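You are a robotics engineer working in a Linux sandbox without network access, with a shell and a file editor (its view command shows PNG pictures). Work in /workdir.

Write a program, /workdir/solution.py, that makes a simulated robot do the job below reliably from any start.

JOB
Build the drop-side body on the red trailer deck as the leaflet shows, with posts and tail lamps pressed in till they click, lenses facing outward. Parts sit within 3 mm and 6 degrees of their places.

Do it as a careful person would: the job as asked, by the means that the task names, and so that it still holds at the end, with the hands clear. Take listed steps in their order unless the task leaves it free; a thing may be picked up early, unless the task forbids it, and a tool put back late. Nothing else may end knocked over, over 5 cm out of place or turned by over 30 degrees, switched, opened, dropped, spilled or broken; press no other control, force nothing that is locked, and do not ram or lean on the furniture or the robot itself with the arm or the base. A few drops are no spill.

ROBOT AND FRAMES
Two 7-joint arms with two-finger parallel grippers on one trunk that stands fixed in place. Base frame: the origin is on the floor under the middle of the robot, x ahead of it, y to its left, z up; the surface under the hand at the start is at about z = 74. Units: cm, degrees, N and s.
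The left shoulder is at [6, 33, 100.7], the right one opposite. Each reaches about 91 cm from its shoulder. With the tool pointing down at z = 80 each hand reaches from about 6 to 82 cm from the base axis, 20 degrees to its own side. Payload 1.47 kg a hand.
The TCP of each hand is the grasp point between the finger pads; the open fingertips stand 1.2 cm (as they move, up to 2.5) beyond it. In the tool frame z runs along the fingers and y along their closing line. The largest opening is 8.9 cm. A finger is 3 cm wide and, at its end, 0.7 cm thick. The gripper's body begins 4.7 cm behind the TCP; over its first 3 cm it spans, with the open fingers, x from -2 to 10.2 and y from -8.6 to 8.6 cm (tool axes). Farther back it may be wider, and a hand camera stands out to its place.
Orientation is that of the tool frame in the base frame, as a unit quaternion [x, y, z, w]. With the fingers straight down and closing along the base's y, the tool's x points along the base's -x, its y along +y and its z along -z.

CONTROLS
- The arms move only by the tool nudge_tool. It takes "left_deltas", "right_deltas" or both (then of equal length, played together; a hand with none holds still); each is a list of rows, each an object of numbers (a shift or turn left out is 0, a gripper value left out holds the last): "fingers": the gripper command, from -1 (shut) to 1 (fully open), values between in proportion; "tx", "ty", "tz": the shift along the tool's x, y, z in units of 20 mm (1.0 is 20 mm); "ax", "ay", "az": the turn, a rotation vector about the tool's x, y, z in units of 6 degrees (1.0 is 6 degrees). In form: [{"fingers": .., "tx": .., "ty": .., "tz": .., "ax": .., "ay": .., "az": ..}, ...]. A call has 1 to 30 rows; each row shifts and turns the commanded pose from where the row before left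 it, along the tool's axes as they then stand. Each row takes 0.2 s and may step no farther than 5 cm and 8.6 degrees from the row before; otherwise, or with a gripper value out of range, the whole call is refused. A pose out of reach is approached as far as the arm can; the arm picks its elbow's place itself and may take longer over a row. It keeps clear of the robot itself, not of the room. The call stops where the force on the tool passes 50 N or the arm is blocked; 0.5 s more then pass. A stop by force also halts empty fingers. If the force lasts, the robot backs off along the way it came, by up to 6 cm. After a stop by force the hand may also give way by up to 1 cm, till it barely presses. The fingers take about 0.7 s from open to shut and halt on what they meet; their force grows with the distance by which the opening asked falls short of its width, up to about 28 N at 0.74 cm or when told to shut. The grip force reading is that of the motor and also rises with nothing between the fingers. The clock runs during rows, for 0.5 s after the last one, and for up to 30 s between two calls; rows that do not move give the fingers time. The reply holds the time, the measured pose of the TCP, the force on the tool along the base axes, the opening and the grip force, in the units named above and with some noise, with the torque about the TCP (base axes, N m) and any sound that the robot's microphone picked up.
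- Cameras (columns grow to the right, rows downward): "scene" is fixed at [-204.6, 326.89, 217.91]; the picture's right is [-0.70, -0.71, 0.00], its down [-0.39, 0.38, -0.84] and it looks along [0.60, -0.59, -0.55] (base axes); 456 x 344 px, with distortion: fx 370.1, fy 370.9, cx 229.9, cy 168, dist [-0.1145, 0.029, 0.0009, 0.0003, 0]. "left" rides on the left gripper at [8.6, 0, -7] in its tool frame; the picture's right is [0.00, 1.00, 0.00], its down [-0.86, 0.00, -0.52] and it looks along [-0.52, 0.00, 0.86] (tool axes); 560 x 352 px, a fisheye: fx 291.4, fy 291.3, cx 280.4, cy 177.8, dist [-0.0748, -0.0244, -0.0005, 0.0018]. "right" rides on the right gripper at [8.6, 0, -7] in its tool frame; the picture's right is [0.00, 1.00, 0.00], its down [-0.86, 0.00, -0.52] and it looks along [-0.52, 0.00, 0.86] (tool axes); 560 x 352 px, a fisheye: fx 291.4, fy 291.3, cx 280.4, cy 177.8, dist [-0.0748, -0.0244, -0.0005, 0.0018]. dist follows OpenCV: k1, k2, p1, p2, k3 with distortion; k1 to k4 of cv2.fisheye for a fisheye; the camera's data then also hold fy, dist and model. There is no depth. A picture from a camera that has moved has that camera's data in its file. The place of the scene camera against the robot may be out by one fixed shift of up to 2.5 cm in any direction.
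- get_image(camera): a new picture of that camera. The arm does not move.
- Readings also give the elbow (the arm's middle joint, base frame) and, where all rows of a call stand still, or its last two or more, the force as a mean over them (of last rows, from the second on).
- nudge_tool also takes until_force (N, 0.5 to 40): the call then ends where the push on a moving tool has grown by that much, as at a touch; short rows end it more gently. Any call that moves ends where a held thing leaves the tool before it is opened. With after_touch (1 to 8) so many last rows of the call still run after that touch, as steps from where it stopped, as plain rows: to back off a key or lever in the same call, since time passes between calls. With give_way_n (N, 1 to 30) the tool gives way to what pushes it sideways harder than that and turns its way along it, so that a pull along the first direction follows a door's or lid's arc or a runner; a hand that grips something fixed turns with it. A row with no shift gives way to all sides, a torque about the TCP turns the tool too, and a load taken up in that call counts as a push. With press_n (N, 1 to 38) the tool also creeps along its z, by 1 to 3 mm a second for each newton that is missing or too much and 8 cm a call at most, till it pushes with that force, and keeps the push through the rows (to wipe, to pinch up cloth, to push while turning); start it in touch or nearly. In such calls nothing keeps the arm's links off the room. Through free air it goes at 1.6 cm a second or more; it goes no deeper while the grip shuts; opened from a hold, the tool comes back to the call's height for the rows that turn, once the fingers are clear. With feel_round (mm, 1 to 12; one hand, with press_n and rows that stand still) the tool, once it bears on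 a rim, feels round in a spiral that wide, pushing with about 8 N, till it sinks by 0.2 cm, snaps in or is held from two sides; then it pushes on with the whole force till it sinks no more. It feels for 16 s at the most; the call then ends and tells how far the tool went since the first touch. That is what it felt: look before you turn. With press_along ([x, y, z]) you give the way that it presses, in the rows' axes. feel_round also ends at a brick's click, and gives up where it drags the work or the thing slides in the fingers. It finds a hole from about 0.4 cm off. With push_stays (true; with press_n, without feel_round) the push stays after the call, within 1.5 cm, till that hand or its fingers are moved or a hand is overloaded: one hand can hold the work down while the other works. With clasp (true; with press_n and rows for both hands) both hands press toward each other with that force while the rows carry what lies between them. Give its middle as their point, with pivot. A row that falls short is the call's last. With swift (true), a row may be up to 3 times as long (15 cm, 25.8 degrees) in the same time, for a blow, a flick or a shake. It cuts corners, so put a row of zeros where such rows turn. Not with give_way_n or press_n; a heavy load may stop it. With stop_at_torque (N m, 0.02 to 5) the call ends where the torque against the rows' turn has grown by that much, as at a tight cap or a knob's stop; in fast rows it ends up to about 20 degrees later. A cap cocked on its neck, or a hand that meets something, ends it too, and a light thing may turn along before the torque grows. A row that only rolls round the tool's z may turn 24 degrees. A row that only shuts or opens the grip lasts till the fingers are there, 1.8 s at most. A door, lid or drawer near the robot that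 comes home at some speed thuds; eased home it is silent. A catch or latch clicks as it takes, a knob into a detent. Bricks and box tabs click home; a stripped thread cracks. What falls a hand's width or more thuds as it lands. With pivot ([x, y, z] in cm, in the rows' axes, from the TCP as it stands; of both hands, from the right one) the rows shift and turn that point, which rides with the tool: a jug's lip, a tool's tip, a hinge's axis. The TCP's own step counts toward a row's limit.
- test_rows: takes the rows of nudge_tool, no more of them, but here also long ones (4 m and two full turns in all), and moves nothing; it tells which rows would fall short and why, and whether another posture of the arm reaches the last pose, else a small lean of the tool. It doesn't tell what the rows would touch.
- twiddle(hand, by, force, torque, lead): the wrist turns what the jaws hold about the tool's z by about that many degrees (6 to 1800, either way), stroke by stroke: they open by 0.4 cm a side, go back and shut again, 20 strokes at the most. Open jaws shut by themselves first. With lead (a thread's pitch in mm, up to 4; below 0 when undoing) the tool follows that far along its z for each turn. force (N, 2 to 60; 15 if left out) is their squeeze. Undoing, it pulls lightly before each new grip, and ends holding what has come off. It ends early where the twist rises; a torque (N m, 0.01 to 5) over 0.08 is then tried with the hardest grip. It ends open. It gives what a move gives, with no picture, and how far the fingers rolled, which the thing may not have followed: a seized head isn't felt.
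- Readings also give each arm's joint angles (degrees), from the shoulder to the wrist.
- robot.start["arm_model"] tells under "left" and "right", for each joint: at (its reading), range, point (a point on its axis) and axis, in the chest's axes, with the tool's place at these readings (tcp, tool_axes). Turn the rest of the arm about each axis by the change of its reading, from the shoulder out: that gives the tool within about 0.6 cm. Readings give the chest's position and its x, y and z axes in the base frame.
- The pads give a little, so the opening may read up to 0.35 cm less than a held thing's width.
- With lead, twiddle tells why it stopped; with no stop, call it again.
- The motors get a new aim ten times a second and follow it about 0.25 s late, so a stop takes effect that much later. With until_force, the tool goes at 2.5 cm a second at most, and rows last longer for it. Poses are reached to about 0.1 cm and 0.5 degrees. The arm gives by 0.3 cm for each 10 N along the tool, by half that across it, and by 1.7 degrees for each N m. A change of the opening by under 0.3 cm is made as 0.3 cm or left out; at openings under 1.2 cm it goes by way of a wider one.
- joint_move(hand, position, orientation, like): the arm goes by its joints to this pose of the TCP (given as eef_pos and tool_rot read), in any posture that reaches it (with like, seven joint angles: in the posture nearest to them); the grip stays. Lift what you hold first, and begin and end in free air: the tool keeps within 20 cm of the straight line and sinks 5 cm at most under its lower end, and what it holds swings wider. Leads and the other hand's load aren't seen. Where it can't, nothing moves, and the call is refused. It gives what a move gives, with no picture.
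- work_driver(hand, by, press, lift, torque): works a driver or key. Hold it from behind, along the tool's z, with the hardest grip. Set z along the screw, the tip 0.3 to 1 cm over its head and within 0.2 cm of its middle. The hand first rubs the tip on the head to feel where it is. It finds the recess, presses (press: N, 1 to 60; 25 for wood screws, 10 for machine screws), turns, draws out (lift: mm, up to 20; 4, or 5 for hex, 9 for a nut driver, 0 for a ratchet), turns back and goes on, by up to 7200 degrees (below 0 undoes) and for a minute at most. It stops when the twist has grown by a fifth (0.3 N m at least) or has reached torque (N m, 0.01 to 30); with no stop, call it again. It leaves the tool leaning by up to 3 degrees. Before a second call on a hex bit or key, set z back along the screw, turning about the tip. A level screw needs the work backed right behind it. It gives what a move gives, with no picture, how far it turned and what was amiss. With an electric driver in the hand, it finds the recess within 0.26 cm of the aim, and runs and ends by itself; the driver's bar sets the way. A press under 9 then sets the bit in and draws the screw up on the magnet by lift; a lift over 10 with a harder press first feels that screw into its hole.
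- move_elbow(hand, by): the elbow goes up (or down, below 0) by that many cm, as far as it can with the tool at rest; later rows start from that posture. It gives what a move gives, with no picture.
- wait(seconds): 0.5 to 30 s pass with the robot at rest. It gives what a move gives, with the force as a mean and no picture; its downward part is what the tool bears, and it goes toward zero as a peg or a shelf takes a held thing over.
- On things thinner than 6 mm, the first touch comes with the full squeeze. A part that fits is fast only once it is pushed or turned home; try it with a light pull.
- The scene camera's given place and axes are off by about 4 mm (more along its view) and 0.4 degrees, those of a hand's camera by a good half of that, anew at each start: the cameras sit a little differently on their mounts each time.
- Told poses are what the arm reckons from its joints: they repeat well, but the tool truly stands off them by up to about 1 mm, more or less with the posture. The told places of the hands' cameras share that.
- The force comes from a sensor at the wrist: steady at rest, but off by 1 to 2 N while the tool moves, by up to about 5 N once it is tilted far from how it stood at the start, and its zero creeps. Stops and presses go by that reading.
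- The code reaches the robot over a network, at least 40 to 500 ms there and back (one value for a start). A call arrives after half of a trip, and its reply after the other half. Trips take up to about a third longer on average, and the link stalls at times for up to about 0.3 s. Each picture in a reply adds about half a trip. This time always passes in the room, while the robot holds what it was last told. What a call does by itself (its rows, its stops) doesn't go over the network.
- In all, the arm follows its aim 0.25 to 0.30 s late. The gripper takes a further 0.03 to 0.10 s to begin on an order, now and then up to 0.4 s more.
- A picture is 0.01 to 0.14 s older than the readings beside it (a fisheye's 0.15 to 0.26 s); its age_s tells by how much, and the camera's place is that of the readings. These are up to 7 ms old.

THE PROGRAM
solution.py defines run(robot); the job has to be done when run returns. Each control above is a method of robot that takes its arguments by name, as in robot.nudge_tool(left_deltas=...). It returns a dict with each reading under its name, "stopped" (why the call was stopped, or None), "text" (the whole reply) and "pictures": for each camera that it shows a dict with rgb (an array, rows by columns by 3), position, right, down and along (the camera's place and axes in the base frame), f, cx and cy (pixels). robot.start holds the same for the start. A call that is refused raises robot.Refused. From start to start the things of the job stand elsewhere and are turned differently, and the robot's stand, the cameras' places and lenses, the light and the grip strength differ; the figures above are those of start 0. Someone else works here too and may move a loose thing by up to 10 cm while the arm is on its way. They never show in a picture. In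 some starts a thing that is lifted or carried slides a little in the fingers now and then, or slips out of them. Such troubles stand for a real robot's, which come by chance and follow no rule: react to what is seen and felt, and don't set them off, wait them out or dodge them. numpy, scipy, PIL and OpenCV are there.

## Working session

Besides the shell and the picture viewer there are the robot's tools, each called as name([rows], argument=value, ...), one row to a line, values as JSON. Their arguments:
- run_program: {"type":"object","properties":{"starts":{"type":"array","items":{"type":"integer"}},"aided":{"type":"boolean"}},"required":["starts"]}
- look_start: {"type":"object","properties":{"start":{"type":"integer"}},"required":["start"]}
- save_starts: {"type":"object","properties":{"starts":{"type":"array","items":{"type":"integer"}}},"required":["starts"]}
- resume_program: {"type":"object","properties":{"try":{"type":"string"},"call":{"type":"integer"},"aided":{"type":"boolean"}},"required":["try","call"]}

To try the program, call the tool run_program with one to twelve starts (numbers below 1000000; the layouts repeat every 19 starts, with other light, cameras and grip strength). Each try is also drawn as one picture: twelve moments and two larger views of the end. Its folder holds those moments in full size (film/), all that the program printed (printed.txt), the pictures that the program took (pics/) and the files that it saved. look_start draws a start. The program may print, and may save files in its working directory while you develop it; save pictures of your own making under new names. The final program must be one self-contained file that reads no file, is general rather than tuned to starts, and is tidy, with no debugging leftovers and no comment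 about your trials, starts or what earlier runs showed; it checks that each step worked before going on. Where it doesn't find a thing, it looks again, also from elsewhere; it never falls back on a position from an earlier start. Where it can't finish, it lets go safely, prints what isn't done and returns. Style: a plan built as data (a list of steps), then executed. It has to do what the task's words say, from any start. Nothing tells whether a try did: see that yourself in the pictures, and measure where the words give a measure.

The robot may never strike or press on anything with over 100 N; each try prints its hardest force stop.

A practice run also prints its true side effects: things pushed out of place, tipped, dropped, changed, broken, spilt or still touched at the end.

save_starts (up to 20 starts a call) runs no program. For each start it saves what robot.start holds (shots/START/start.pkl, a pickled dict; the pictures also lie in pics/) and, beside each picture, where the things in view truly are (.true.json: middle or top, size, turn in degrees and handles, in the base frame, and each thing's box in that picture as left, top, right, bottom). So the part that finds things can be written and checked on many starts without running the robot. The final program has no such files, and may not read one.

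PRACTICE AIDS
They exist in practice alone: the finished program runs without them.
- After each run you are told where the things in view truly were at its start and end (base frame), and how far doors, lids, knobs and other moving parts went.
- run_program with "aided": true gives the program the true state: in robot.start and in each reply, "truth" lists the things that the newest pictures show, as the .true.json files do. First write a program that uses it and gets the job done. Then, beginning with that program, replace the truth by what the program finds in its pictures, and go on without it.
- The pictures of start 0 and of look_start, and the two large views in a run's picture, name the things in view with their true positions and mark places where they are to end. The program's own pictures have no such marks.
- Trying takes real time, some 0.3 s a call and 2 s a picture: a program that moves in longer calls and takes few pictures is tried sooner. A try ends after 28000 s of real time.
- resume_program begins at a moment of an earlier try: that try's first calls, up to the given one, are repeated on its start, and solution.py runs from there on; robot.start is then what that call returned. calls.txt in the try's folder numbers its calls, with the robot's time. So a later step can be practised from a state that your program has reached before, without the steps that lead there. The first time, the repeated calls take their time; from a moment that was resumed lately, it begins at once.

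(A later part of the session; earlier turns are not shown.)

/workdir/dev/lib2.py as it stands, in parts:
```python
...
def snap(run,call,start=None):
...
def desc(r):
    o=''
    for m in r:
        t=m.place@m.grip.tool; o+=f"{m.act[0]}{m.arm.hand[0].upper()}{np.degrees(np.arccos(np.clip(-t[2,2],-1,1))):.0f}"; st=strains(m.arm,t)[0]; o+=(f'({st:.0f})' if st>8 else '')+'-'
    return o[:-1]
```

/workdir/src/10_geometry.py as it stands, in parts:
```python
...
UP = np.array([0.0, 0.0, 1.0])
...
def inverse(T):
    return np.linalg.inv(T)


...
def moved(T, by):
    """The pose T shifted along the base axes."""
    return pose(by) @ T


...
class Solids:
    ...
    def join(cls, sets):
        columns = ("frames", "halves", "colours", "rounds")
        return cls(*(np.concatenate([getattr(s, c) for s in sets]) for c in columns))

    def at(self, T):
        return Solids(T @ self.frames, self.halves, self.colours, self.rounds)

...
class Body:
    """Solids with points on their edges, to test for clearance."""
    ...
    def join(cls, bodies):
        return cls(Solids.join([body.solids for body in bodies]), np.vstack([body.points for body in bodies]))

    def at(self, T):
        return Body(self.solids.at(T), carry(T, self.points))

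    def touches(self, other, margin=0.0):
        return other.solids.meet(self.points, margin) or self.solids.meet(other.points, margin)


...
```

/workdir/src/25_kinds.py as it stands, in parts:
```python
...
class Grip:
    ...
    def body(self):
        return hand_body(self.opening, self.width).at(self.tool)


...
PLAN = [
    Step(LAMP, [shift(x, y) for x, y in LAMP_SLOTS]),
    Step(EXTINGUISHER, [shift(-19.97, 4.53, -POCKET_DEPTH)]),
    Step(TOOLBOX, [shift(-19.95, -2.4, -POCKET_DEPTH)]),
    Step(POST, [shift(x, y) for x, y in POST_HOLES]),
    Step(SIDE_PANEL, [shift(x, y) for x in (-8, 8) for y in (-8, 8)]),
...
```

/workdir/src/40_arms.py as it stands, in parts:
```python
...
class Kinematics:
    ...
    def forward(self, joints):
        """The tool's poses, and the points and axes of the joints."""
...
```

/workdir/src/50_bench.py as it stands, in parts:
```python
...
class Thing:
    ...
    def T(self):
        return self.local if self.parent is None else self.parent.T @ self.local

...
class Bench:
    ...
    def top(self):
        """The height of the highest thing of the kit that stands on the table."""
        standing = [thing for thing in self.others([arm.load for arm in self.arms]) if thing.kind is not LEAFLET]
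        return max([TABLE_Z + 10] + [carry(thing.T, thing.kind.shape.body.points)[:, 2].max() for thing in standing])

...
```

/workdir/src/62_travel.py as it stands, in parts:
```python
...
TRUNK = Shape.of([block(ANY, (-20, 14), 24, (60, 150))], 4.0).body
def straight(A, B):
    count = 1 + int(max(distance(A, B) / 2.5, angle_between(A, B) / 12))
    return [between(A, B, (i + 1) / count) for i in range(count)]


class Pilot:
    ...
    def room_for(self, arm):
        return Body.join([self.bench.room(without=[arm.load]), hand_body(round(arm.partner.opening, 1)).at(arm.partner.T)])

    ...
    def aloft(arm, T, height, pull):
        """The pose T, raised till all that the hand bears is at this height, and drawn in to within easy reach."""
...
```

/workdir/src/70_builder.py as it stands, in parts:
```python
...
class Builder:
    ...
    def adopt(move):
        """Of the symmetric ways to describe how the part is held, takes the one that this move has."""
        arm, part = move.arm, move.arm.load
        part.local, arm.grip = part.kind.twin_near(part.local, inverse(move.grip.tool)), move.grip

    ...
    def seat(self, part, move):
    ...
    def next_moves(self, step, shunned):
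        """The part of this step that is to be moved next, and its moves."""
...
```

```bash
cd /workdir; cat src/35_search.py src/37_calibration.py; cat dev/lib2.py; cat dev/y35.py; cat dev/y18.py
```

```text
# ---------------------------------------------------------------- finding things

TABLE = Solids.of([block(WOOD, (15, 115), (-80, 130), (TABLE_Z - 4, TABLE_Z))])
FOREGROUND = block(ANY, (-60, 27), (-80, 130), (TABLE_Z - 4, TABLE_Z + 0.02))
WORK_AREA = np.array([(26.0, -66.0), (100.0, 60.0)])
KIT_WIDTH = 98.0  # the stretch of the table, from its right end on, that holds only this kit
CELL = 0.4
LOOK_ALIKES = {WOOD: (), AMBER: (AMBER, YELLOW, RED), BLACK: (BLACK, HOLE),
               GREY: (GREY, STEEL), STEEL: (GREY, STEEL)}


class ColourMap:
    """What a set of views shows on level planes, leaving out known things: how well each place agrees with a colour."""

    def __init__(self, views, known, area):
        self.views, self.known = views, known
        self.grid = np.stack(np.meshgrid(*(np.arange(low, high, CELL) for low, high in area.T)), axis=-1)
        self.renders = [view.render(known) for view in views]
        self.planes, self.layers = {}, {}

    def _plane(self, height):
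        """For each view: where it shows the places of this plane, and how well."""
        points = np.dstack([self.grid, np.full(self.grid.shape[:2], height)])
        for view, (ranges, colours) in zip(self.views, self.renders):
            pixels, inside = view.pixels(points)
            pixels, span = pixels.astype(np.float32), np.linalg.norm(points - view.camera[:3, 3], axis=2)
            nearest = cv2.erode(np.where(colours == WOOD, np.float32(1e4), ranges), np.ones((5, 5)))
            clear = cv2.remap(nearest, pixels, None, cv2.INTER_NEAREST) > span
            yield pixels, (inside * clear * (40 / span) ** 3).astype(np.float32)

    def layer(self, colour, height, witnesses=1):
        """The map of one colour on one plane, faded where fewer views than witnesses show the place."""
        height = round(height * 2) / 2
        if (colour, height) not in self.layers:
            if height not in self.planes:
                self.planes = {height: list(self._plane(height))}
            total, weights, count = 0.0, 0.05, 0
            for view, (ranges, colours), (pixels, weight) in zip(self.views, self.renders, self.planes[height]):
                explained = np.isin(colours, (ANY, WHITE) + LOOK_ALIKES.get(colour, (colour,))) & (ranges < 1e3)
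                open_pixels = cv2.erode((~explained).astype(np.float32), np.ones((5, 5)))
                weight = weight * cv2.remap(open_pixels, pixels, None, cv2.INTER_NEAREST)
                total = total + weight * cv2.remap(view.likeness[colour], pixels, None, cv2.INTER_LINEAR)
                weights, count = weights + weight, count + (weight > 0).astype(np.uint8)
            self.layers[colour, height] = total / weights, count
        agreement, count = self.layers[colour, height]
        return agreement * np.minimum(count / np.float32(witnesses), 1)


def stencils(shape, rest, colours):
    """For each telling colour, at two heights: where on that plane the shape shows the colour."""
    solids, faces = shape.solids.at(rest), carry(rest, shape.face_points)
    size = int(np.ceil((np.linalg.norm(faces[:, :2], axis=1).max() + 2.0) / CELL))
    grid = np.stack(np.meshgrid(*[np.arange(-size, size + 1) * CELL] * 2), axis=-1).reshape(-1, 2)
    eyes = [np.array([0, 0, 45.0])] + [carry(turn(z=a), (18, 0, 45)) for a in range(0, 360, 60)]
    for colour in [colour for colour in colours if colour in shape.face_colours] or [BROWN]:
        for height in {round(2 * h) / 2 for h in np.percentile(faces[shape.face_colours == colour, 2], (50, 85))}:
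            points = np.c_[grid, np.full(len(grid), height)]
            seen = [solids.cast(eye + rest[:3, 3] * UP, unit(points - eye - rest[:3, 3] * UP))[1] for eye in eyes]
            share = np.mean(np.array(seen) == colour, axis=0).reshape(2 * size + 1, -1).astype(np.float32)
            if share.max() > 0.3:
                inner = share ** 2
                ring = cv2.dilate((share > 0.4 * share.max()).astype(np.float32), np.ones((7, 7))) * (1 - share) ** 3
                yield colour, height, inner.sum(), inner / inner.sum() - 0.8 * ring / ring.sum()


def likely_poses(colour_map, shape, rest, colours, period, count):
    """The most promising poses of a shape that lies as in rest, at any place and heading."""
    tints, heights, areas, kernels = zip(*stencils(shape, rest, colours))
    layers, size = list(map(colour_map.layer, tints, heights)), len(kernels[0])
    step = min(20.0, np.degrees(1.0 / (CELL * size / 2 - 1.6)))
    found = []
    for yaw in np.linspace(0, period, max(1, int(np.ceil(period / step))), endpoint=False):
        warp = cv2.getRotationMatrix2D((size // 2, size // 2), -yaw, 1)
        scores = [cv2.filter2D(layer, -1, cv2.warpAffine(kernel, warp, (size, size)), borderType=cv2.BORDER_CONSTANT)
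                  for layer, kernel in zip(layers, kernels)]
        score = np.exp(np.average(np.log(np.maximum(scores, 0) + 0.05), axis=0, weights=np.sqrt(areas))) - 0.05
        rows, columns = np.nonzero((score >= cv2.dilate(score, np.ones((5, 5)))) & (score > 0.04))
        found += [(score[r, c], yaw, colour_map.grid[r, c]) for r, c in zip(rows, columns)]
    chosen = []
    for score, yaw, place in sorted(found, key=lambda entry: -entry[0])[:3000]:
        nearby = [(np.linalg.norm(place - p), abs((yaw - y + period / 2) % period - period / 2))
                  for _, y, p in chosen if np.linalg.norm(place - p) < 3.0]
        if len(nearby) < 3 and all(gap > 1.5 or turned > 2.5 * step for gap, turned in nearby):
            chosen.append((score, yaw, place))
        if len(chosen) == count:
            break
    return [(score, shift(*place) @ turn(z=yaw) @ rest) for score, yaw, place in chosen]


def tumbled_poses(colour_map, shape, colours, count=5, swarm=1500):
    """The most promising poses of a shape that may lean in any way: a swarm of poses climbs toward its colours."""
    heights, chance = TABLE_Z + np.arange(-0.5, 22, 0.5), np.random.default_rng(0)
    volume = np.array([[colour_map.layer(colour, height, 2) for colour in colours] for height in heights]) ** 2
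    volume = np.concatenate([volume, volume.max(axis=1, keepdims=True)], axis=1).transpose(1, 3, 2, 0)
    origin, cell = np.r_[colour_map.grid[0, 0], heights[0]], np.array([CELL, CELL, 0.5])
    taken = colour_map.known.fill(origin, cell, volume.shape[1:])
    volume[:-1, taken], volume[-1, taken] = -1, 0
    inner = chance.choice(np.nonzero(np.isin(shape.face_colours, colours))[0], 70)
    outer = shape.face_points + shape.face_normals
    points = np.vstack([shape.face_points[inner], chance.choice(outer[shape.solids.gaps(outer).min(axis=0) > 0.9], 50)])
    points -= shape.centre
    tints = [colours.index(colour) for colour in shape.face_colours[inner]] + [-1] * 50
    weights = np.r_[np.full(70, 1 / 70), np.full(50, -0.7 / 50)]
    levers = np.sqrt((points ** 2).sum(axis=1).mean() - (points ** 2).mean(axis=0))

    def worth(places, turns):
        cells = np.rint((points @ np.swapaxes(turns, 1, 2) + places[:, None] - origin) / cell).astype(int)
        x, y, z = np.clip(cells, 0, np.array(volume.shape[1:]) - 1).T
        return volume[tints, x.T, y.T, z.T] @ weights

    odds = volume[-1].ravel().astype(float) ** 4 + 1e-12
    seeds = np.transpose(np.unravel_index(chance.choice(len(odds), swarm, p=odds / odds.sum()), volume.shape[1:]))
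    turns = Rotation.from_quat(chance.normal(size=(swarm, 4))).as_matrix()
    places = origin + seeds * cell - (turns @ chance.choice(points[:70], swarm)[..., None])[..., 0]
    scores = worth(places, turns)
    for stride in np.geomspace(1.2, 0.08, 120):
        steps = stride * chance.normal(size=(swarm, 6)) * (chance.random((swarm, 6)) < 0.6)
        new_places = places + (turns @ steps[:, :3, None])[..., 0]
        new_turns = turns @ Rotation.from_rotvec(steps[:, 3:] / levers).as_matrix()
        new_scores = worth(new_places, new_turns)
        better = new_scores > scores
        places[better], turns[better], scores[better] = new_places[better], new_turns[better], new_scores[better]
    chosen = []
    for i in np.argsort(-scores)[:300]:
        T = pose(places[i], turns[i]) @ pose(-shape.centre)
        if len(chosen) < count and all(shape.solids.at(other).gaps(carry(T, shape.face_points[inner])).min(axis=0).mean() > 0.2
                                       for other in chosen):
            chosen.append(T)
    return chosen


def colour_agreement(shape, T, sights):
    """How well the faces of a shape show their colours, and how many cm2 of them are in sight."""
    total = area = 0.0
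    for view, others in sights:
        points, eye = carry(T, shape.face_points), view.camera[:3, 3]
        pixels, inside = view.pixels(points)
        rays = unit(points - eye)
        facing = -(rays * (shape.face_normals @ T[:3, :3].T)).sum(axis=1)
        keep = inside & (facing > 0.1) & (shape.face_colours != ANY)
        keep &= np.arange(len(keep)) % (1 + keep.sum() // 400) == 0
        met = Solids.join([shape.solids.at(T), others]).cast(eye, rays[keep])[0]
        keep[keep] = met > np.linalg.norm(points[keep] - eye, axis=1) - 0.05
        weights = (facing * shape.face_areas)[keep]
        total += float(weights @ view.agreement(shape.face_colours[keep], pixels[keep]))
        area += float(weights.sum())
    return total / (area + 1e-6), area


def uprightness(kind, T, sights):
    """Above 0 if a panel's dark markings lie as they should at this pose, below 0 if it is upside down."""
    lines = np.array([(x, 0.3, z + aside) for x in np.linspace(-6, 6, 61) for z in kind.marks for aside in (-0.3, 0, 0.3)])
    contrasts = []
    for view, others in sights:
        eye = view.camera[:3, 3]
        front = T @ BOTH_SIDES[int(carry(inverse(T), eye)[1] < 0)]
        points = np.array([carry(front, lines), carry(front @ UPSIDE_DOWN, lines)])
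        (pixels, inside), rays = view.pixels(points), points - eye
        free = others.cast(eye, unit(rays).reshape(-1, 3))[0].reshape(2, -1) > np.linalg.norm(rays, axis=2) - 0.1
        clear = (inside & free & (unit(rays) @ front[:3, 1] < -0.45)).reshape(2, -1, 3).all(axis=(0, 2))
        shades = np.log(cv2.remap(view.image.sum(axis=2), pixels.astype(np.float32), None, cv2.INTER_LINEAR) + 20)
        contrasts += list(((shades[0] - shades[1]).reshape(-1, 3) @ (0.5, -1, 0.5))[clear])
    return np.sum(contrasts) / (len(contrasts) + 30)


def best_views(views, point, count):
    """The views that show this point largest."""
    def worth(view):
        off_centre = np.linalg.norm((view.pixels(point)[0] - view.centre) / view.focal)
        return (1.3 - off_centre ** 2) / np.linalg.norm(point - view.camera[:3, 3])
    return sorted((view for view in views if view.shows(point)), key=worth, reverse=True)[:count]


def level_pivot(shape, T):
    """A frame in the middle of the shape whose axes are those of the base."""
    return pose(shape.centre, T[:3, :3].T)


def verify(shape, guess, freedom, views, others, reaches=(7, 4, 2)):
    """Fits the shape near a guess.  The fit's merit tells how well both edges and colours agree."""
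    pivot = level_pivot(shape, guess)
    sights = [(view, Solids.join([others, view.fingers])) for view in best_views(views, (guess @ pivot)[:3, 3], 4)]
    fit = fit_shape(shape, guess, freedom, sights, reaches, pivot)
    fit.merit = fit.support * colour_agreement(shape, fit.T, sights)[0] * min(1.0, fit.amount / 8) if sights else 0.0
    return fit


def tumbled_fits(colour_map, shape, colours, hints):
    """Fits of a shape that may lean in any way.  Its colours alone leave open which way round it lies."""
    def fit(T, reaches):
        return verify(shape, T, (0.4, 0.4, 0.4, 8, 8, 8), colour_map.views, colour_map.known, reaches)

    flips = [pose(shape.centre) @ flip @ pose(-shape.centre) for flip in (np.eye(4), turn(x=180), turn(y=180), turn(z=180))]
    rolls = [turn(z=roll) for roll in (30, 60)] if np.ptp(shape.face_points[:, :2], axis=0).max() < 2 else []
    rough = [fit(T @ flip, (5, 3)) for T in tumbled_poses(colour_map, shape, colours) for flip in flips]
    rough += [fit(T, (5, 3)) for T in hints + [max(rough, key=lambda fit: fit.merit).T @ roll for roll in rolls]]
    fits = [fit(best.T, (4, 3, 2)) for best in sorted(rough, key=lambda fit: -fit.merit)[:4]]
    return [fit for fit in fits if abs(colour_map.known.gaps(carry(fit.T, shape.body.points)).min()) < 0.5]


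def search(colour_map, shape, rests, colours, tries=8, tumbled=False):
    """Fits of a shape, best first.  rests lists how it may lie, with the yaw after which that looks the same."""
    fits = []
    for rest, period in rests:
        seeds = likely_poses(colour_map, shape, rest, colours, period, tries)
        fits += [verify(shape, T, (0.6, 0.6, 0.06, 0.3, 0.3, 8), colour_map.views, colour_map.known)
                 for score, T in seeds if score > 0.4 * seeds[0][0]]
    fits = [fit for fit in fits if not colour_map.known.meet(carry(fit.T, shape.face_points) + 0.6 * UP, -0.45)]
    if tumbled:
        hints = [fit.T for fit in sorted(fits, key=lambda fit: -fit.merit)[:2]]
        fits += [replace(fit, merit=0.85 * fit.merit) for fit in tumbled_fits(colour_map, shape, colours, hints)]
    return sorted(fits, key=lambda fit: -fit.merit)


def find_leaflet(views, known):
    """The leaflet leans on its stand at the back of the table and faces the robot."""
    shape = LEAFLET.shape
    sights = [(view, Solids.join([known, view.fingers])) for view in best_views(views, np.array([86.0, 0.0, 80.0]), 4)]
    guesses = [shift(x, y, TABLE_Z) @ turn(z=yaw)
               for x in range(74, 99, 3) for y in range(-30, 31, 5) for yaw in (-16, -8, 0, 8, 16)]
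    face = shape.face_points[shape.face_normals[:, 0] < -0.5][::7]
    strip = np.array([(x, y, 0) for x in (-1.5, -3.0) for y in np.linspace(-21, 21, 15)]
                     + [(x, y, 0) for x in (1.0, 4.0, 7.0) for y in (-25, -23, 23, 25)])

    def share(points, colours):
        seen = [np.maximum(*(view.agreement(colour, pixels[inside]) for colour in colours))
                for view, _ in sights for pixels, inside in [view.pixels(points)]]
        return np.concatenate(seen).sum() / (sum(map(len, seen)) + 10)

    guesses.sort(key=lambda T: -share(carry(T, face), (WHITE, GREY)) * share(carry(T, strip), (WOOD, BROWN)) ** 2)
    best, guesses = Fit(guesses[0], 0.0, 0.0, np.ones(6)), guesses[:6]
    for _ in range(3):
        for guess in guesses:
            level = shift(guess[0, 3], guess[1, 3], TABLE_Z) @ turn(z=heading(guess))
            fit = verify(shape, level, (2, 3, 0.2, 0.3, 1.5, 5), [view for view, _ in sights], known, (20, 12, 6, 3))
            best = max(best, fit, key=lambda fit: fit.support)
            if best.support > 0.85:
                return best
        guesses = [best.T @ shift(x, y) @ turn(z=yaw) for y in (-4, 4, 0, -8, 8) for x, yaw in ((0, 0), (-3, 0), (2, -10), (2, 10))]
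    return best


def table_end(views, known):
    """Where the table ends on the right; a wall stands there."""
    colour_map = ColourMap(views, known, np.array([(35.0, -76.0), (90.0, -46.0)]))
    bare = np.percentile(colour_map.layer(WOOD, TABLE_Z), 75, axis=1) < 0.55
    return colour_map.grid[bare, 0, 1].max(initial=-76.0)


def find_clutter(views, known):
    """The wall, and columns that enclose whatever else stands on the table: all that no view sees past."""
    edge = table_end(views, known)
    cell, levels = 1.5, TABLE_Z + np.arange(0.8, 34, 2.0)
    xs, ys = np.arange(36, 101, cell), np.arange(edge + KIT_WIDTH, 78, cell)
    voxels = np.stack(np.meshgrid(xs, ys, levels, indexing="ij"), axis=-1)
    free, seen = np.zeros(voxels.shape[:3], bool), np.zeros(voxels.shape[:3], int)
    for view in views:
        ranges, colours = view.render(known)
        wooden = cv2.erode(((view.likeness[WOOD] > 0.4) & (view.likeness[HOLE] < 0.85)).astype(np.uint8), np.ones((3, 3))) > 0
        explained = wooden | (cv2.dilate(((colours != WOOD) & (ranges < 1e3)).astype(np.uint8), np.ones((9, 9))) > 0)
        pixels, inside = view.pixels(voxels)
        column, row = np.rint(pixels[inside]).astype(int).T
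        nearest = cv2.erode(ranges, np.ones((9, 9)))[row, column]
        in_front = np.linalg.norm(voxels[inside] - view.camera[:3, 3], axis=1) < nearest + 2.0
        seen[inside] += in_front
        free[inside] |= in_front & explained[row, column] & (nearest < 1e3)
    solid = ~free & (seen[..., :1] > 0)
    for level in (3, 2, 1, 0):
        solid[..., level] |= solid[..., level + 1] & (seen[..., level + 1] > 1)
    filled = np.cumprod(solid, axis=2).sum(axis=2)
    pieces = [block(ANY, (-30, 120), (edge - 20, edge), (TABLE_Z - 4, 200))]
    for y, counts in zip(ys, filled.T):
        for count, run in itertools.groupby(zip(counts, xs), key=lambda entry: entry[0]):
            run = [x for _, x in run]
            if count:
                pieces.append(block(ANY, (run[0] - cell / 2, run[-1] + cell / 2), (y - cell / 2, y + cell / 2),
                                    (TABLE_Z, levels[count - 1] + 1.0)))
    return pieces


def fingertips_shape():
    """The ends of the fully open fingers, as the hand's own camera sees them."""
    shape = Shape.of([block(BLACK, 1.42, (4.44, 4.64), (-3.5, 1.1), side) for side in BOTH_SIDES]
                     + [block(BLACK, 1.49, (4.64, 5.16), (-3.5, 1.11), side) for side in BOTH_SIDES], 0.1)
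    return Shape(shape.solids, shape.edges[shape.edges[:, 2] > -0.3], shape.faces)


def calibrate(T, views):
    """Finds the deck's pose and the true mounts of the cameras together, from views of the deck and the fingertips.

    The views are corrected in place.  Returns the deck's pose and the mount of each hand.
    """
    mounts, tips = {view.hand: view.mount for view in views}, fingertips_shape()
    hands, tools = list(mounts), [view.tool for view in views]
    T = guess = shift(T[0, 3], T[1, 3], TABLE_Z + DECK_HEIGHT) @ turn(z=heading(T))
    freedom = np.r_[1, 1, 0.03, 0.02, 0.02, 2, np.tile([0.2, 0.2, 0.4, 0.25, 0.25, 0.25], len(hands)),
                    np.full(6 * len(views), 0.05)]
    state = np.zeros((1 + len(hands) + len(views), 6))
    slots = [(1 + hands.index(view.hand), 1 + len(hands) + i) for i, view in enumerate(views)]
    for reach in (12, 8, 5, 3, 2, 2):
        matched = []
        for view, slot in zip(views, slots):
            on_deck = expected_edges(view, DECK.shape, T, Solids.join([TABLE, view.fingers]))
            on_tips = expected_edges(view, tips, view.tool, TABLE)
            for edges, place in ((on_deck, T), (on_tips, view.tool)):
                if len(edges.points):
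                    rays, trust = match_edges(view, edges, place, reach)
                    matched.append((view, slot, edges, edges is on_deck, rays @ view.camera[:3, :3], trust))
        for scale in (0.5 * reach, 0.3 * reach):
            normal, pull = np.diag(freedom ** -2), -state.ravel() / freedom ** 2
            for view, (mount, tool), edges, of_deck, rays, trust in matched:
                error, slope, points = edge_errors(view, edges, T if of_deck else view.tool, rays @ view.camera[:3, :3].T)
                slopes = np.zeros((len(error),) + state.shape)
                slopes[:, mount] = -twist_slopes(view.camera, slope, points)
                if of_deck:
                    slopes[:, 0], slopes[:, tool] = twist_slopes(T, slope, points), -twist_slopes(view.tool, slope, points)
                slopes, weight = slopes.reshape(len(error), -1), edges.weights * trust / (1 + (error / scale) ** 2) ** 2
                normal += slopes.T @ (slopes * weight[:, None])
                pull -= slopes.T @ (weight * error)
            state += np.linalg.solve(normal, pull).reshape(state.shape)
            T = guess @ twist(state[0])
            for view, told, (mount, tool) in zip(views, tools, slots):
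                view.mount, view.tool = mounts[view.hand] @ twist(state[mount]), told @ twist(state[tool])
    return T, {view.hand: view.mount for view in views}
import glob,pickle,sys,time,json
sys.path.insert(0,'/workdir/dev')
import und
from und import load,save,grid
for _f in sorted(glob.glob('/workdir/src/*.py')): exec(compile(open(_f).read(),_f,'exec'))
np.set_printoptions(precision=2,suppress=True,linewidth=190)
def ldv(f):
    v=View.__new__(View); d=load(f); d={k:x for k,x in d.items() if k not in('fingers','clear','likeness')}; v.__dict__.update(d); v.image=v.image.astype(np.float32); return v
CAL=load('/workdir/dev/cal19b.pkl')
def views_of(s):
    d=glob.glob(f'/workdir/runs/01[12]_start{s}')[0]; vs=[ldv(f) for f in sorted(glob.glob(d+'/v_*.pkl'))]
    for v in vs: v.mount=CAL[s][1][v.hand]
    return vs
def tt(n,s):
    out=[]
    for c in('left','right','scene'):
        for t in json.load(open(f'/workdir/shots/{s}/pics/000_{c}.true.json'))['things']:
            if t['name']==n and not any(np.allclose(t['centre'],o['centre']) for o in out): out.append(t)
    return out
def show(v,box=None,s=2,g=.75,marks=None):
    im=(255*np.clip(v.image/255,0,1)**g).astype(np.uint8)
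    im=cv2.resize(im,None,fx=s,fy=s,interpolation=cv2.INTER_CUBIC)
    for pts,c in marks or []:
        px,ins=v.pixels(pts)
        for p in px[ins]:
            x,y=np.rint((p+.5)*s-.5).astype(int); im[y:y+1+(s>=2),x:x+1+(s>=2)]=c
    if box is not None:
        if len(box)==3:
            c=v.pixels(np.array(box[0],float))[0]; x=int(np.clip(c[0]-box[1]/2,0,560-box[1])); y=int(np.clip(c[1]-box[2]/2,0,352-box[2])); box=(x,y,x+box[1],y+box[2])
        im=im[int(box[1]*s):int(box[1]*s)+int((box[3]-box[1])*s),int(box[0]*s):int(box[0]*s)+int((box[2]-box[0])*s)]
    im=np.ascontiguousarray(im[::-1,::-1]); cv2.putText(im,str(getattr(v,'name','')),(5,16),0,0.55,(255,255,0),1); return im
def edge_marks(view,shape,T,others):
    e=expected_edges(view,shape,T,others)
    if not len(e.points): return []
    rays,trust=match_edges(view,e,T,2); err=edge_errors(view,e,T,rays)[0]; ok=(trust>.3)&(abs(err)<1.2); P=carry(T,e.points)
    return [(P[ok],(0,255,0)),(P[~ok],(255,0,255))]
def tile(ims,cols,out='/workdir/v/a.png'):
    h=max(i.shape[0] for i in ims); w=max(i.shape[1] for i in ims); M=np.zeros(((len(ims)+cols-1)//cols*h,cols*w,3),np.uint8)
    for k,i in enumerate(ims): M[k//cols*h:k//cols*h+i.shape[0],k%cols*w:k%cols*w+i.shape[1]]=i
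    save(out,M)
def rect(view,F,ur,vr,ppc,gamma=1.0):
    a=np.arange(ur[0],ur[1],1/ppc); b=np.arange(vr[0],vr[1],1/ppc)
    P=F[:3,3]+a[None,:,None]*F[:3,0]+b[:,None,None]*F[:3,1]
    m=view.pixels(P)[0].astype(np.float32)
    im=cv2.remap(view.image,m,None,cv2.INTER_CUBIC); im=(255*np.clip(im/255,0,1)**gamma).astype(np.uint8)
    return grid(im,ur,vr,ppc)
def edge_table(shape,sights,minn=8):
    """sights: (view, T, others)"""
    rows={}
    for v,T,o in sights:
        e=expected_edges(v,shape,T,o)
        if not len(e.points): continue
        r,tr=match_edges(v,e,T,3); err,sl,_=edge_errors(v,e,T,r); sl=sl@T[:3,:3]
        for p,w,r,s,t in zip(e.points,e.ways,err,sl,tr):
            if t<.3 or abs(r)>3: continue
            a=int(np.argmax(abs(w))); k=(a,)+tuple(np.round(np.delete(p,a),2)); rows.setdefault(k,[]).append(np.r_[np.delete(s,a),r])
    for k in sorted(rows):
        A=np.array(rows[k])
        if len(A)<minn: continue
        d=-np.linalg.solve(A[:,:2].T@A[:,:2]+np.eye(2)*50,A[:,:2].T@A[:,2]); print('xyz'[k[0]],np.array(k[1:]),len(A),'->',np.array(k[1:])+d)
def campose(pic): return camera_pose(pic)
def toolpose(st,h): return pose(st[h+'_eef_pos'],Rotation.from_quat(st[h+'_tool_rot']).as_matrix())
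def V(n,h,run='005_start3'):
    st=load('/workdir/shots/3/start.pkl'); M=inverse(toolpose(st,h))@campose(st['pictures'][h]); pic=load(f'/workdir/runs/{run}/snap_{n}.pkl')['pic']
    v=View(h,pic,campose(pic)@inverse(M),load('/workdir/dev/cal3.pkl')[0][h],white_balance(st['pictures'][h]['rgb'])); v.name=n; return v
def oth(v,extra=[]): return Solids.join([TABLE,v.fingers]+extra)
def smooth_support(shape,T,v,o):
    e=expected_edges(v,shape,T,o)
    if not len(e.points): return 0,0
    r,tr=match_edges(v,e,T,3); err=edge_errors(v,e,T,r)[0]
    return float(e.weights@(np.minimum(1.5*tr,1)/(1+(err/.8)**2))),float(e.weights.sum())
def tune(make,par,groups,free,steps=(.08,.04,.02),fixed=()):
    """groups: [ [T, views, extra] ]; coordinate descent over the sizes"""
    def cost(par,keep=False):
        S,off=make(**par); a=b=0
        for g in groups:
            sights=[(v,oth(v,g[2])) for v in g[1]]; T0=g[0]@off
            T=fit_shape(S,T0,free,sights,(3,2),level_pivot(S,T0)).T
            if keep: g.append(T) if len(g)==3 else g.__setitem__(3,T)
            for v,o in sights: x,y=smooth_support(S,T,v,o); a+=x; b+=y
        return a/b
    best=cost(par); print('start %.3f'%best)
    for st in steps:
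        for k in par:
            if k in fixed: continue
            for d in(st,-st):
                moved_=False
                while True:
                    q=dict(par); q[k]=round(par[k]+d,3); c=cost(q)
                    if c>best+.001: best,par,moved_=c,q,True
                    else: break
                if moved_: break
        print('%.3f'%best,par)
    cost(par,True); return make(**par)[0]
KINDS={k.name:k for k in (DECK,COMB,POST_BLOCK,BOW_RACK,POLE_REST,LEAFLET,TOOLBOX,LAMP,EXTINGUISHER,LAMP_BLOCK,POST,BOW,POLE,SIDE_PANEL,TAILGATE,HEADBOARD)}
import re
def seats_of(run):
    """(kind, first view, rim heights, final height, check view)"""
    out=[]; cur=None
    for l in open(run+'/log.txt'):
        if re.match(r'[A-Z]{3,} ',l):
            cur=None
            if l.startswith('SEAT'): cur=dict(kind=re.match(r'SEAT (.*?) (left|right)',l).group(1),views=[],fit=None,h=[],fin=None,lean=int(l.split('lean ')[1].split()[0])); out.append(cur)
        elif cur is not None:
            if 'FIND AGAIN' in l: cur=None
            elif ' look ' in l: cur['views'].append(int(l.split()[-1]))
            elif l.startswith('  fit') and cur['fit'] is None: cur['fit']=[float(x) for x in re.search(r'\[(.*?)\]',l).group(1).split()]
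            elif 'inserted' in l and cur['fin'] is None: cur['fin']=float(l.split()[-1][:-1]); cur['ok']='True' in l
            elif 'misfit' in l: cur['check']=cur['views'][-1]
    return [c for c in out if c['views']]
def others_in(v,T): return Solids.join([TABLE,v.fingers]+[KINDS[m].shape.solids.at(t) for m,t,p in v.things if t is not T])
def snap(run,call,start=None):
    d=load(f'/workdir/runs/{run}/s_{call:04d}.pkl')
    class Rb: start=load(f"/workdir/shots/{int(run.split('start')[1])%19}/start.pkl")
    Rb.start.update({k:v for k,v in d['start'].items() if k!='pictures'})
    B=Builder(Rb); b=B.bench; b.clutter=d['clutter']; b.things=[Thing(KINDS[n],l) for n,l,_,_ in d['things']]; b.deck=b.things[0]
    for t,(_,_,p,seat) in zip(b.things,d['things']):
        t.parent=None if p is None else b.arms[HANDS.index(p)] if isinstance(p,str) else b.things[p]; t.seat=None if seat is None else PLAN[seat[0]].seats[seat[1]]
        if isinstance(p,str): t.parent.load=t
    for t,(lost,so) in zip(b.things,d['extra']): t.lost=lost; t.socket=so and (b.things[so[0]],so[1])
    for a,(m,aim,bal,g,tm) in zip(b.arms,d['arms']):
        a.mount,a.aim,a.T=m,aim,aim; a.joints=a.kinematics.solve(aim)[0][0]; a.grip=None if g is None else a.load.kind.grips[g]
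        if a.grip: a.opening=a.grip.width
    return B
def desc(r):
    o=''
    for m in r:
        t=m.place@m.grip.tool; o+=f"{m.act[0]}{m.arm.hand[0].upper()}{np.degrees(np.arccos(np.clip(-t[2,2],-1,1))):.0f}"; st=strains(m.arm,t)[0]; o+=(f'({st:.0f})' if st>8 else '')+'-'
    return o[:-1]
from lib2 import *
B=snap('023_start26',60); arm=B.bench.arms[1]; arm.opening=5.0; P=B.pilot
print(arm.aim.round(2), arm.joints); spot = shift(27, 40 * arm.side, 108) @ turn(z=180) @ DOWN
room=P.room_for(arm); body=arm.body
print(body.at(arm.aim).touches(TRUNK), body.at(arm.aim).touches(B.bench.room()), body.at(arm.aim).points.min(0))
for pull, rise in sorted(itertools.product((0, 8, 16, 28), (3, 8, 15)), key=sum):
    (first, here, _), (last, there, reached) = (P.aloft(arm, T, B.bench.top() + rise, pull) for T in (arm.aim, spot))
    swing = arm.kinematics.forward(np.linspace(here, there, 3 + int(abs(there - here).max() / 8)))[0]
    print(pull,rise,first[:3,3],reached,''.join('x' if body.at(T).touches(room, 1.5) else '.' for T in swing[1:]),''.join('x' if body.at(T).touches(room) else '.' for T in straight(arm.aim, first)),''.join('x' if body.at(T).touches(room) else '.' for T in straight(spot,last)))
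from lib2 import *
KINDS={k.name:k for k in (DECK,COMB,POST_BLOCK,BOW_RACK,POLE_REST,LEAFLET,TOOLBOX,LAMP,EXTINGUISHER,LAMP_BLOCK,POST,BOW,POLE,SIDE_PANEL,TAILGATE,HEADBOARD)}
# y18.py run zoom cols id:kind ...
run=glob.glob('/workdir/runs/'+sys.argv[1]+'*')[0]; ims=[]
for a in sys.argv[4:]:
    i,*ks=a.split(':'); v=ldv(f'{run}/v_{int(i):03d}.pkl'); marks=[]
    for k in ks:
        T=min([(T,n) for n,T,p in v.things if k in n],key=lambda e:np.linalg.norm(carry(e[0],KINDS[e[1]].shape.centre)-v.tool[:3,3])+(50 if e[1]!=k and any(n==k for n,_,_ in v.things) else 0))
        o=Solids.join([TABLE,v.fingers]+[KINDS[n].shape.solids.at(t) for n,t,p in v.things if t is not T[0]]); marks+=edge_marks(v,KINDS[T[1]].shape,T[0],o)
    ims.append(show(v,(40,0,520,352),float(sys.argv[2]),marks=marks))
tile(ims,int(sys.argv[3]))
```

```bash
cd /workdir; grep -n "resume at 2[5-9]" runs/026_start36/log.txt | head; grep -n "TROUBLE" runs/026_start36/log.txt | head -3; awk '/resume at 25/{f=1} f{print; n++} n>45{exit}' runs/026_start36/log.txt | cut -c1-170
```

```text
383:== resume at 257
395:== resume at 263
398:== resume at 263
401:== resume at 263
404:== resume at 263
407:== resume at 263
410:== resume at 263
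413:== resume at 263
416:== resume at 263
419:== resume at 263
394:  TROUBLE there is no clear way for the left hand
397:  TROUBLE there is no clear way for the left hand
400:  TROUBLE there is no clear way for the left hand
== resume at 257
TAKE side panel left lean 15 at [69.97 20.07 74.71] real 814
   #258 t587 l swing [68.47 16.33 90.62] e [0.04 -0.05 -0.04] 0.1 F [ 0. -0. -1.] w2.19  
   #259 t589 l slide u7 [68.46 16.37 88.01] e [0.03 -0.01 -0.03] 0.3 F [ 0.  0. -0.] w2.19  
   #260 look l 047
  fit panel comb [-0.01 -0.02 -0.04 0.00 -0.00 0.03] 0.75 572
  fit side panel [-0.01 0.01 -0.00 0.27 -0.01 0.04] 0.78 88
   #261 t593 l slide u7 [70.24 17.66 80.14] e [-0.02 0.01 -0.03] 0.1 F [ 0. -0. -1.] w2.19  
   #262 t595 l fing0.0 [70.23 17.66 80.14] e [-0.03 0.01 -0.03] 0.1 F [ 0. -0. -1.] w0.59  
   #263 t596 l slide [70.24 17.64 83.12] e [-0.02 -0.01 -0.05] 0.1 F [ 0.  0. -1.] w0.59  
SEAT side panel left lean 15 at [36.59 -31.31 78.51] real 824
  TROUBLE there is no clear way for the left hand
== resume at 263
SEAT side panel left lean 15 at [36.59 -31.31 78.51] real 825
  TROUBLE there is no clear way for the left hand
== resume at 263
SEAT side panel left lean 15 at [36.59 -31.31 78.51] real 825
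  TROUBLE there is no clear way for the left hand
== resume at 263
SEAT side panel left lean 15 at [36.59 -31.31 78.51] real 826
  TROUBLE there is no clear way for the left hand
== resume at 263
SEAT side panel left lean 15 at [36.59 -31.31 78.51] real 827
  TROUBLE there is no clear way for the left hand
== resume at 263
SEAT side panel left lean 15 at [36.59 -31.31 78.51] real 827
  TROUBLE there is no clear way for the left hand
== resume at 263
SEAT side panel left lean 15 at [36.59 -31.31 78.51] real 828
  TROUBLE there is no clear way for the left hand
== resume at 263
SEAT side panel left lean 15 at [36.59 -31.31 78.51] real 828
  TROUBLE there is no clear way for the left hand
== resume at 263
SEAT side panel left lean 15 at [36.59 -31.31 78.51] real 829
  TROUBLE there is no clear way for the left hand
== resume at 263
SEAT side panel left lean 15 at [36.59 -31.31 78.51] real 830
  TROUBLE there is no clear way for the left hand
== resume at 263
SEAT side panel left lean 15 at [36.59 -31.31 78.51] real 830
  TROUBLE there is no clear way for the left hand
== resume at 263
SEAT side panel left lean 15 at [36.59 -31.31 78.51] real 831
  TROUBLE there is no clear way for the left hand
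   #264 t605 l slide u3 [70.28 17.67 80.14] e [0.02 0.02 6.14] 0.1 F [ 0. -0.  0.] w0.59 stopped in row 8 (left): UF 
```

```bash
cd /workdir/dev; cat > y38.py <<'EOF'
from lib2 import *
B=snap('026_start36',263); b=B.bench; arm=b.arms[0]; P=B.pilot; part=arm.load
step=PLAN[4]
part,moves=B.next_moves(step,[]); m=moves[0]; print(desc(moves), m.place[:3,3])
B.adopt(m)
target=moved(b.deck.T@m.seat@inverse(part.local),(part.kind.entry+1.8)*UP); print(target.round(2), arm.partner.T[:3,3], b.top())
room=P.room_for(arm); body=arm.body; wt=Body.join([room,TRUNK]); plain=b.room(without=[part])
for pull, rise in sorted(itertools.product((0, 8, 16, 28), (3, 8, 15)), key=sum):
    (first, here, _), (last, there, reached) = (P.aloft(arm, T, b.top() + rise, pull) for T in (arm.aim, target))
    swing = arm.kinematics.forward(np.linspace(here, there, 3 + int(abs(there - here).max() / 8)))[0]
    f=lambda Ts,r,m=0:''.join('x' if body.at(T).touches(r,m) else '.' for T in Ts)
    print(pull,rise,last[:3,3],reached,f(swing[1:],wt,1.5),f(swing[1:],plain,1.5),f(straight(arm.aim, first),room),f(straight(target,last),room),f(straight(target,last),plain))
EOF
OMP_NUM_THREADS=1 python y38.py
```

```text
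sL15 [ 36.59 -31.31  78.51]
[[  0.96  -0.06   0.26  34.19]
 [ -0.05  -1.    -0.01 -31.18]
 [  0.26  -0.    -0.97  90.98]
 [  0.     0.     0.     1.  ]] [ 27. -40. 108.] 84.73110990540022
0 3 [ 34.19 -31.18  93.21] True ......xx ........ ..... x .
0 8 [ 34.19 -31.18  98.21] True ......xx ........ ....... xxx ...
8 3 [ 35.64 -23.31  93.21] True ........ ........ ...... xx.. ....
0 15 [ 34.92 -27.25 105.21] True .......x ........ ......... xxxxxx ......
8 8 [ 35.64 -23.31  98.21] True ........ ........ ....... xxx.. .....
16 3 [ 37.09 -15.44  93.21] True ......... ......... ........ xx..... .......
8 15 [ 35.64 -23.31 105.21] True ........ ........ .......... xxxxx.. .......
16 8 [ 37.09 -15.44  98.21] True ......... ......... ......... xx...... ........
16 15 [ 37.09 -15.44 105.21] True ......... ......... ........... xxx...... .........
28 3 [39.27 -3.64 93.21] True .......... .......... ............ xx.......... ............
28 8 [39.27 -3.64 98.21] True .......... .......... ............. xx.......... ............
28 15 [ 39.27  -3.64 105.21] True .......... .......... .............. xx........... .............
```

```bash
cd /workdir; awk '/TAKE tailgate/{f=1} f{print; n++} n>75{exit}' runs/026_start37/log.txt | cut -c1-150
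```

```text
TAKE tailgate left lean 30 at [76.18 26.71 74.63] real 997
   #313 t726 l slide [60.58 31.78 90.38] e [-0.01 0.02 0.07] 0.3 F [-1. -0. -0.] w2.35  
   #314 t728 l swing [73.80 33.64 90.81] e [0.01 -0.01 0.05] 0.4 F [-1.  0.  0.] w2.35  
   #315 t730 l slide u7 [73.79 33.64 87.58] e [0.00 -0.01 0.00] 0.4 F [-1.  0.  0.] w2.35  
   #316 look l 058
  fit panel comb [0.10 0.08 -0.03 0.01 -0.00 0.30] 0.74 373
  fit tailgate [-0.02 0.02 -0.00 -0.02 0.07 0.15] 0.86 73
   #317 t734 l slide u7 [76.04 31.29 80.23] e [0.03 0.04 0.01] 0.2 F [-1. -0.  0.] w2.35  
   #318 t735 l fing0.0 [76.04 31.29 80.22] e [0.03 0.04 -0.00] 0.2 F [-0. -0.  0.] w0.61  
   #319 t736 l slide [75.99 31.26 83.23] e [-0.02 0.01 0.01] 0.3 F [-1. -0. -0.] w0.61  
OFFER tailgate left lean 25 at [42.00 -0.50 92.37] real 1020
   #320 t738 l slide [76.00 31.31 93.32] e [-0.01 0.06 -0.04] 0.1 F [-1.  0. -0.] w0.61  
   #321 t741 l swing [42.01 3.40 98.34] e [0.01 -0.02 -0.03] 0.2 F [-0.  0. -0.] w0.61  
   #322 look l 059
  fit load [-0.02 0.00 -0.03 -0.01 0.05 0.02] 0.00 0
TAKE tailgate right lean 20 at [42.00 -0.50 92.37] real 1029
   #323 t743 r fing2.2 [27.00 -39.98 107.97] e [0.00 0.02 -0.03] 0.4 F [ 0. -0. -0.] w2.24  
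   #324 t746 r swing [40.07 -5.27 105.34] e [0.05 -0.03 0.00] 0.3 F [ 0.  0. -0.] w2.24  
   #325 look r 060
  fit tailgate [-0.20 -0.08 0.00 -0.02 -0.00 -0.01] 0.74 71
  fit tailgate [-0.20 -0.08 0.00 -0.02 -0.00 -0.01] 0.74 71
   #326 t750 r slide u7 [41.96 -3.27 97.67] e [0.00 0.03 0.01] 0.3 F [ 0.  0. -0.] w2.21  
   #327 t752 r fing0.0 [41.98 -3.29 97.68] e [0.02 0.01 0.02] 0.3 F [0. 0. 0.] w0.61  
   #328 t753 l fing2.2 [42.03 3.37 98.36] e [0.03 -0.05 -0.01] 0.3 F [-1.  0.  0.] w2.21  
   #329 t755 l slide [40.00 5.55 105.88] e [0.00 0.04 -0.03] 0.2 F [-1.  0. -0.] w2.21  
   #330 t758 l swing [26.98 40.00 108.02] e [-0.02 0.00 0.02] 0.4 F [-1.  0.  0.] w2.21  
SEAT tailgate right lean 15 at [70.01 -18.90 78.51] real 1053
   #331 t761 r swing [69.34 -21.11 93.22] e [-0.04 0.11 0.00] 0.1 F [-0.  0. -1.] w0.61  
   #332 t763 r slide u7 [69.38 -21.27 91.04] e [0.00 -0.05 0.03] 0.1 F [ 0.  0. -0.] w0.61  
   #333 look r 061
  fit load [-0.01 -0.02 -0.51 0.14 -17.41 0.27] 0.00 0
  fit deck [-0.14 0.21 0.04 -0.01 0.05 0.04] 0.70 792
   #334 t768 l swing [58.88 -15.30 98.58] e [0.03 -0.03 0.01] 0.2 F [-0. -0.  0.] w2.21  
   #335 t770 l fing8.9 [58.89 -15.25 98.58] e [0.04 0.02 0.01] 0.2 F [-1. -0. -0.] w8.87  
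   #336 look l 062
  fit deck [0.05 -0.25 -0.10 -0.08 -0.04 -0.17] 0.81 387
  fit tailgate [0.09 -0.00 -0.29 0.01 1.55 -0.01] 0.20 165
   #337 t773 l swing [26.97 39.99 107.97] e [-0.03 -0.01 -0.03] 0.3 F [-1. -0.  0.] w8.87  
  SIDE [0.01 0.02 -0.02] 0.1 
   #338 t775 r slide [69.16 -21.02 90.02] e [-0.06 0.02 -0.02] 0.1 F [ 0. -1. -1.] w0.61  
   #339 t777 r slide u5 [69.27 -20.97 88.78] e [0.05 0.07 5.84] 0.4 F [ 0.  0. -0.] w0.61 stopped in row 7 (right): UF 
   #340 t789 r slide p8 [69.53 -21.47 87.59] e [0.31 -0.43 -1.19] 3.5 F [-0.  0.  1.] w0.61 stopped in row 4 (right): it sank and bears again, or is h
   #341 t790 r slide u5 [69.56 -21.42 87.56] e [0.03 0.05 4.62] 0.0 F [0. 0. 0.] w0.61 stopped in row 4 (right): UF 
   #342 t802 r slide p8 [69.91 -22.21 87.02] e [0.38 -0.74 -0.54] 2.8 F [ 0. -0.  0.] w0.61 stopped in row 4 (right): it sank and bears again, or is h
  inserted False [0.69 -1.17 3.48]
   #343 t804 r slide [69.89 -22.21 90.51] e [-0.02 0.00 -0.03] 0.2 F [ 0. -1. -1.] w0.61  
   #344 t805 r slide u7 [69.26 -20.98 90.57] e [0.04 0.06 0.03] 0.4 F [ 0. -1. -1.] w0.61  
   #345 look r 063
  fit load [0.01 -0.00 -0.28 0.04 0.97 -0.08] 0.00 0
  fit deck [-0.01 0.07 0.03 -0.01 0.04 0.00] 0.70 764
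   #346 t809 l swing [58.43 -15.95 97.43] e [-0.01 -0.09 -0.03] 0.2 F [-0. -0. -1.] w8.87  
   #347 look l 064
  fit deck [0.08 -0.34 -0.05 -0.13 -0.11 -0.18] 0.81 423
  fit tailgate [-0.18 -0.00 0.09 -0.00 5.45 -0.04] 0.21 164
   #348 t812 l swing [27.02 39.97 107.96] e [0.02 -0.03 -0.04] 0.2 F [-0.  0.  0.] w8.87  
  SIDE [-0.08 -0.04 -0.05] 0.5 
   #349 t813 r slide [69.27 -20.89 89.90] e [0.04 -0.02 0.10] 0.5 F [ 0. -0. -1.] w0.61  
   #350 t816 r slide u5 [69.27 -20.74 88.50] e [0.04 0.13 5.80] 0.4 F [0. 0. 0.] w0.61 stopped in row 7 (right): UF 
   #351 t825 r slide p8 [68.80 -21.14 87.38] e [-0.43 -0.27 -1.12] 1.9 F [1. 1. 0.] w0.61 stopped in row 4 (right): it sank and bears again, or is hel
   #352 t826 r slide u5 [68.82 -21.14 87.38] e [0.02 0.00 4.68] 0.2 F [1. 0. 0.] w0.61 stopped in row 3 (right): UF 
   #353 t844 r slide p8 [69.32 -20.67 87.14] e [0.52 0.47 -0.24] 3.0 F [0. 1. 6.] w0.61  
  inserted False [0.09 0.20 3.84]
   #354 t845 r slide [69.21 -20.90 89.63] e [-0.11 -0.23 -0.67] 0.9 F [ 1. -0. -1.] w0.61  
   #355 t846 r slide u7 [69.22 -20.75 90.34] e [-0.01 0.12 0.04] 0.5 F [ 0. -0. -0.] w0.61  
   #356 look r 065
  fit load [-0.01 -0.00 -0.03 -0.01 0.08 -0.01] 0.00 0
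  fit deck [-0.05 -0.11 0.00 -0.02 0.03 -0.04] 0.68 791
   #357 t850 l swing [58.46 -15.59 97.24] e [0.04 -0.05 -0.04] 0.1 F [-0. -0. -0.] w8.87  
   #358 look l 066
  fit deck [0.07 -0.31 -0.04 -0.13 -0.10 -0.13] 0.80 431
  fit tailgate [0.09 0.00 0.02 -0.01 2.47 -0.01] 0.14 163
   #359 t853 l swing [26.98 39.99 107.98] e [-0.02 -0.01 -0.02] 0.3 F [-1.  0.  0.] w8.87  
  SIDE [-0.06 -0.07 0.01] 0.1 
   #360 t854 r slide [69.18 -20.86 89.81] e [-0.00 0.13 0.03] 0.5 F [ 0. -0. -1.] w0.61  
   #361 t857 r slide u5 [69.25 -20.84 88.04] e [0.07 0.15 5.36] 0.5 F [ 0. -0.  0.] w0.61 stopped in row 9 (right): UF 
   #362 t874 r slide p8 [69.22 -20.80 87.22] e [0.04 0.19 -0.82] 4.7 F [ 3. -2.  7.] w0.61  
```

```bash
cd /workdir/dev; OMP_NUM_THREADS=1 python y18.py 026_start37 1.3 2 59:tailgate 60:tailgate 61:tailgate 62:tailgate
```

```text
(no output)
```

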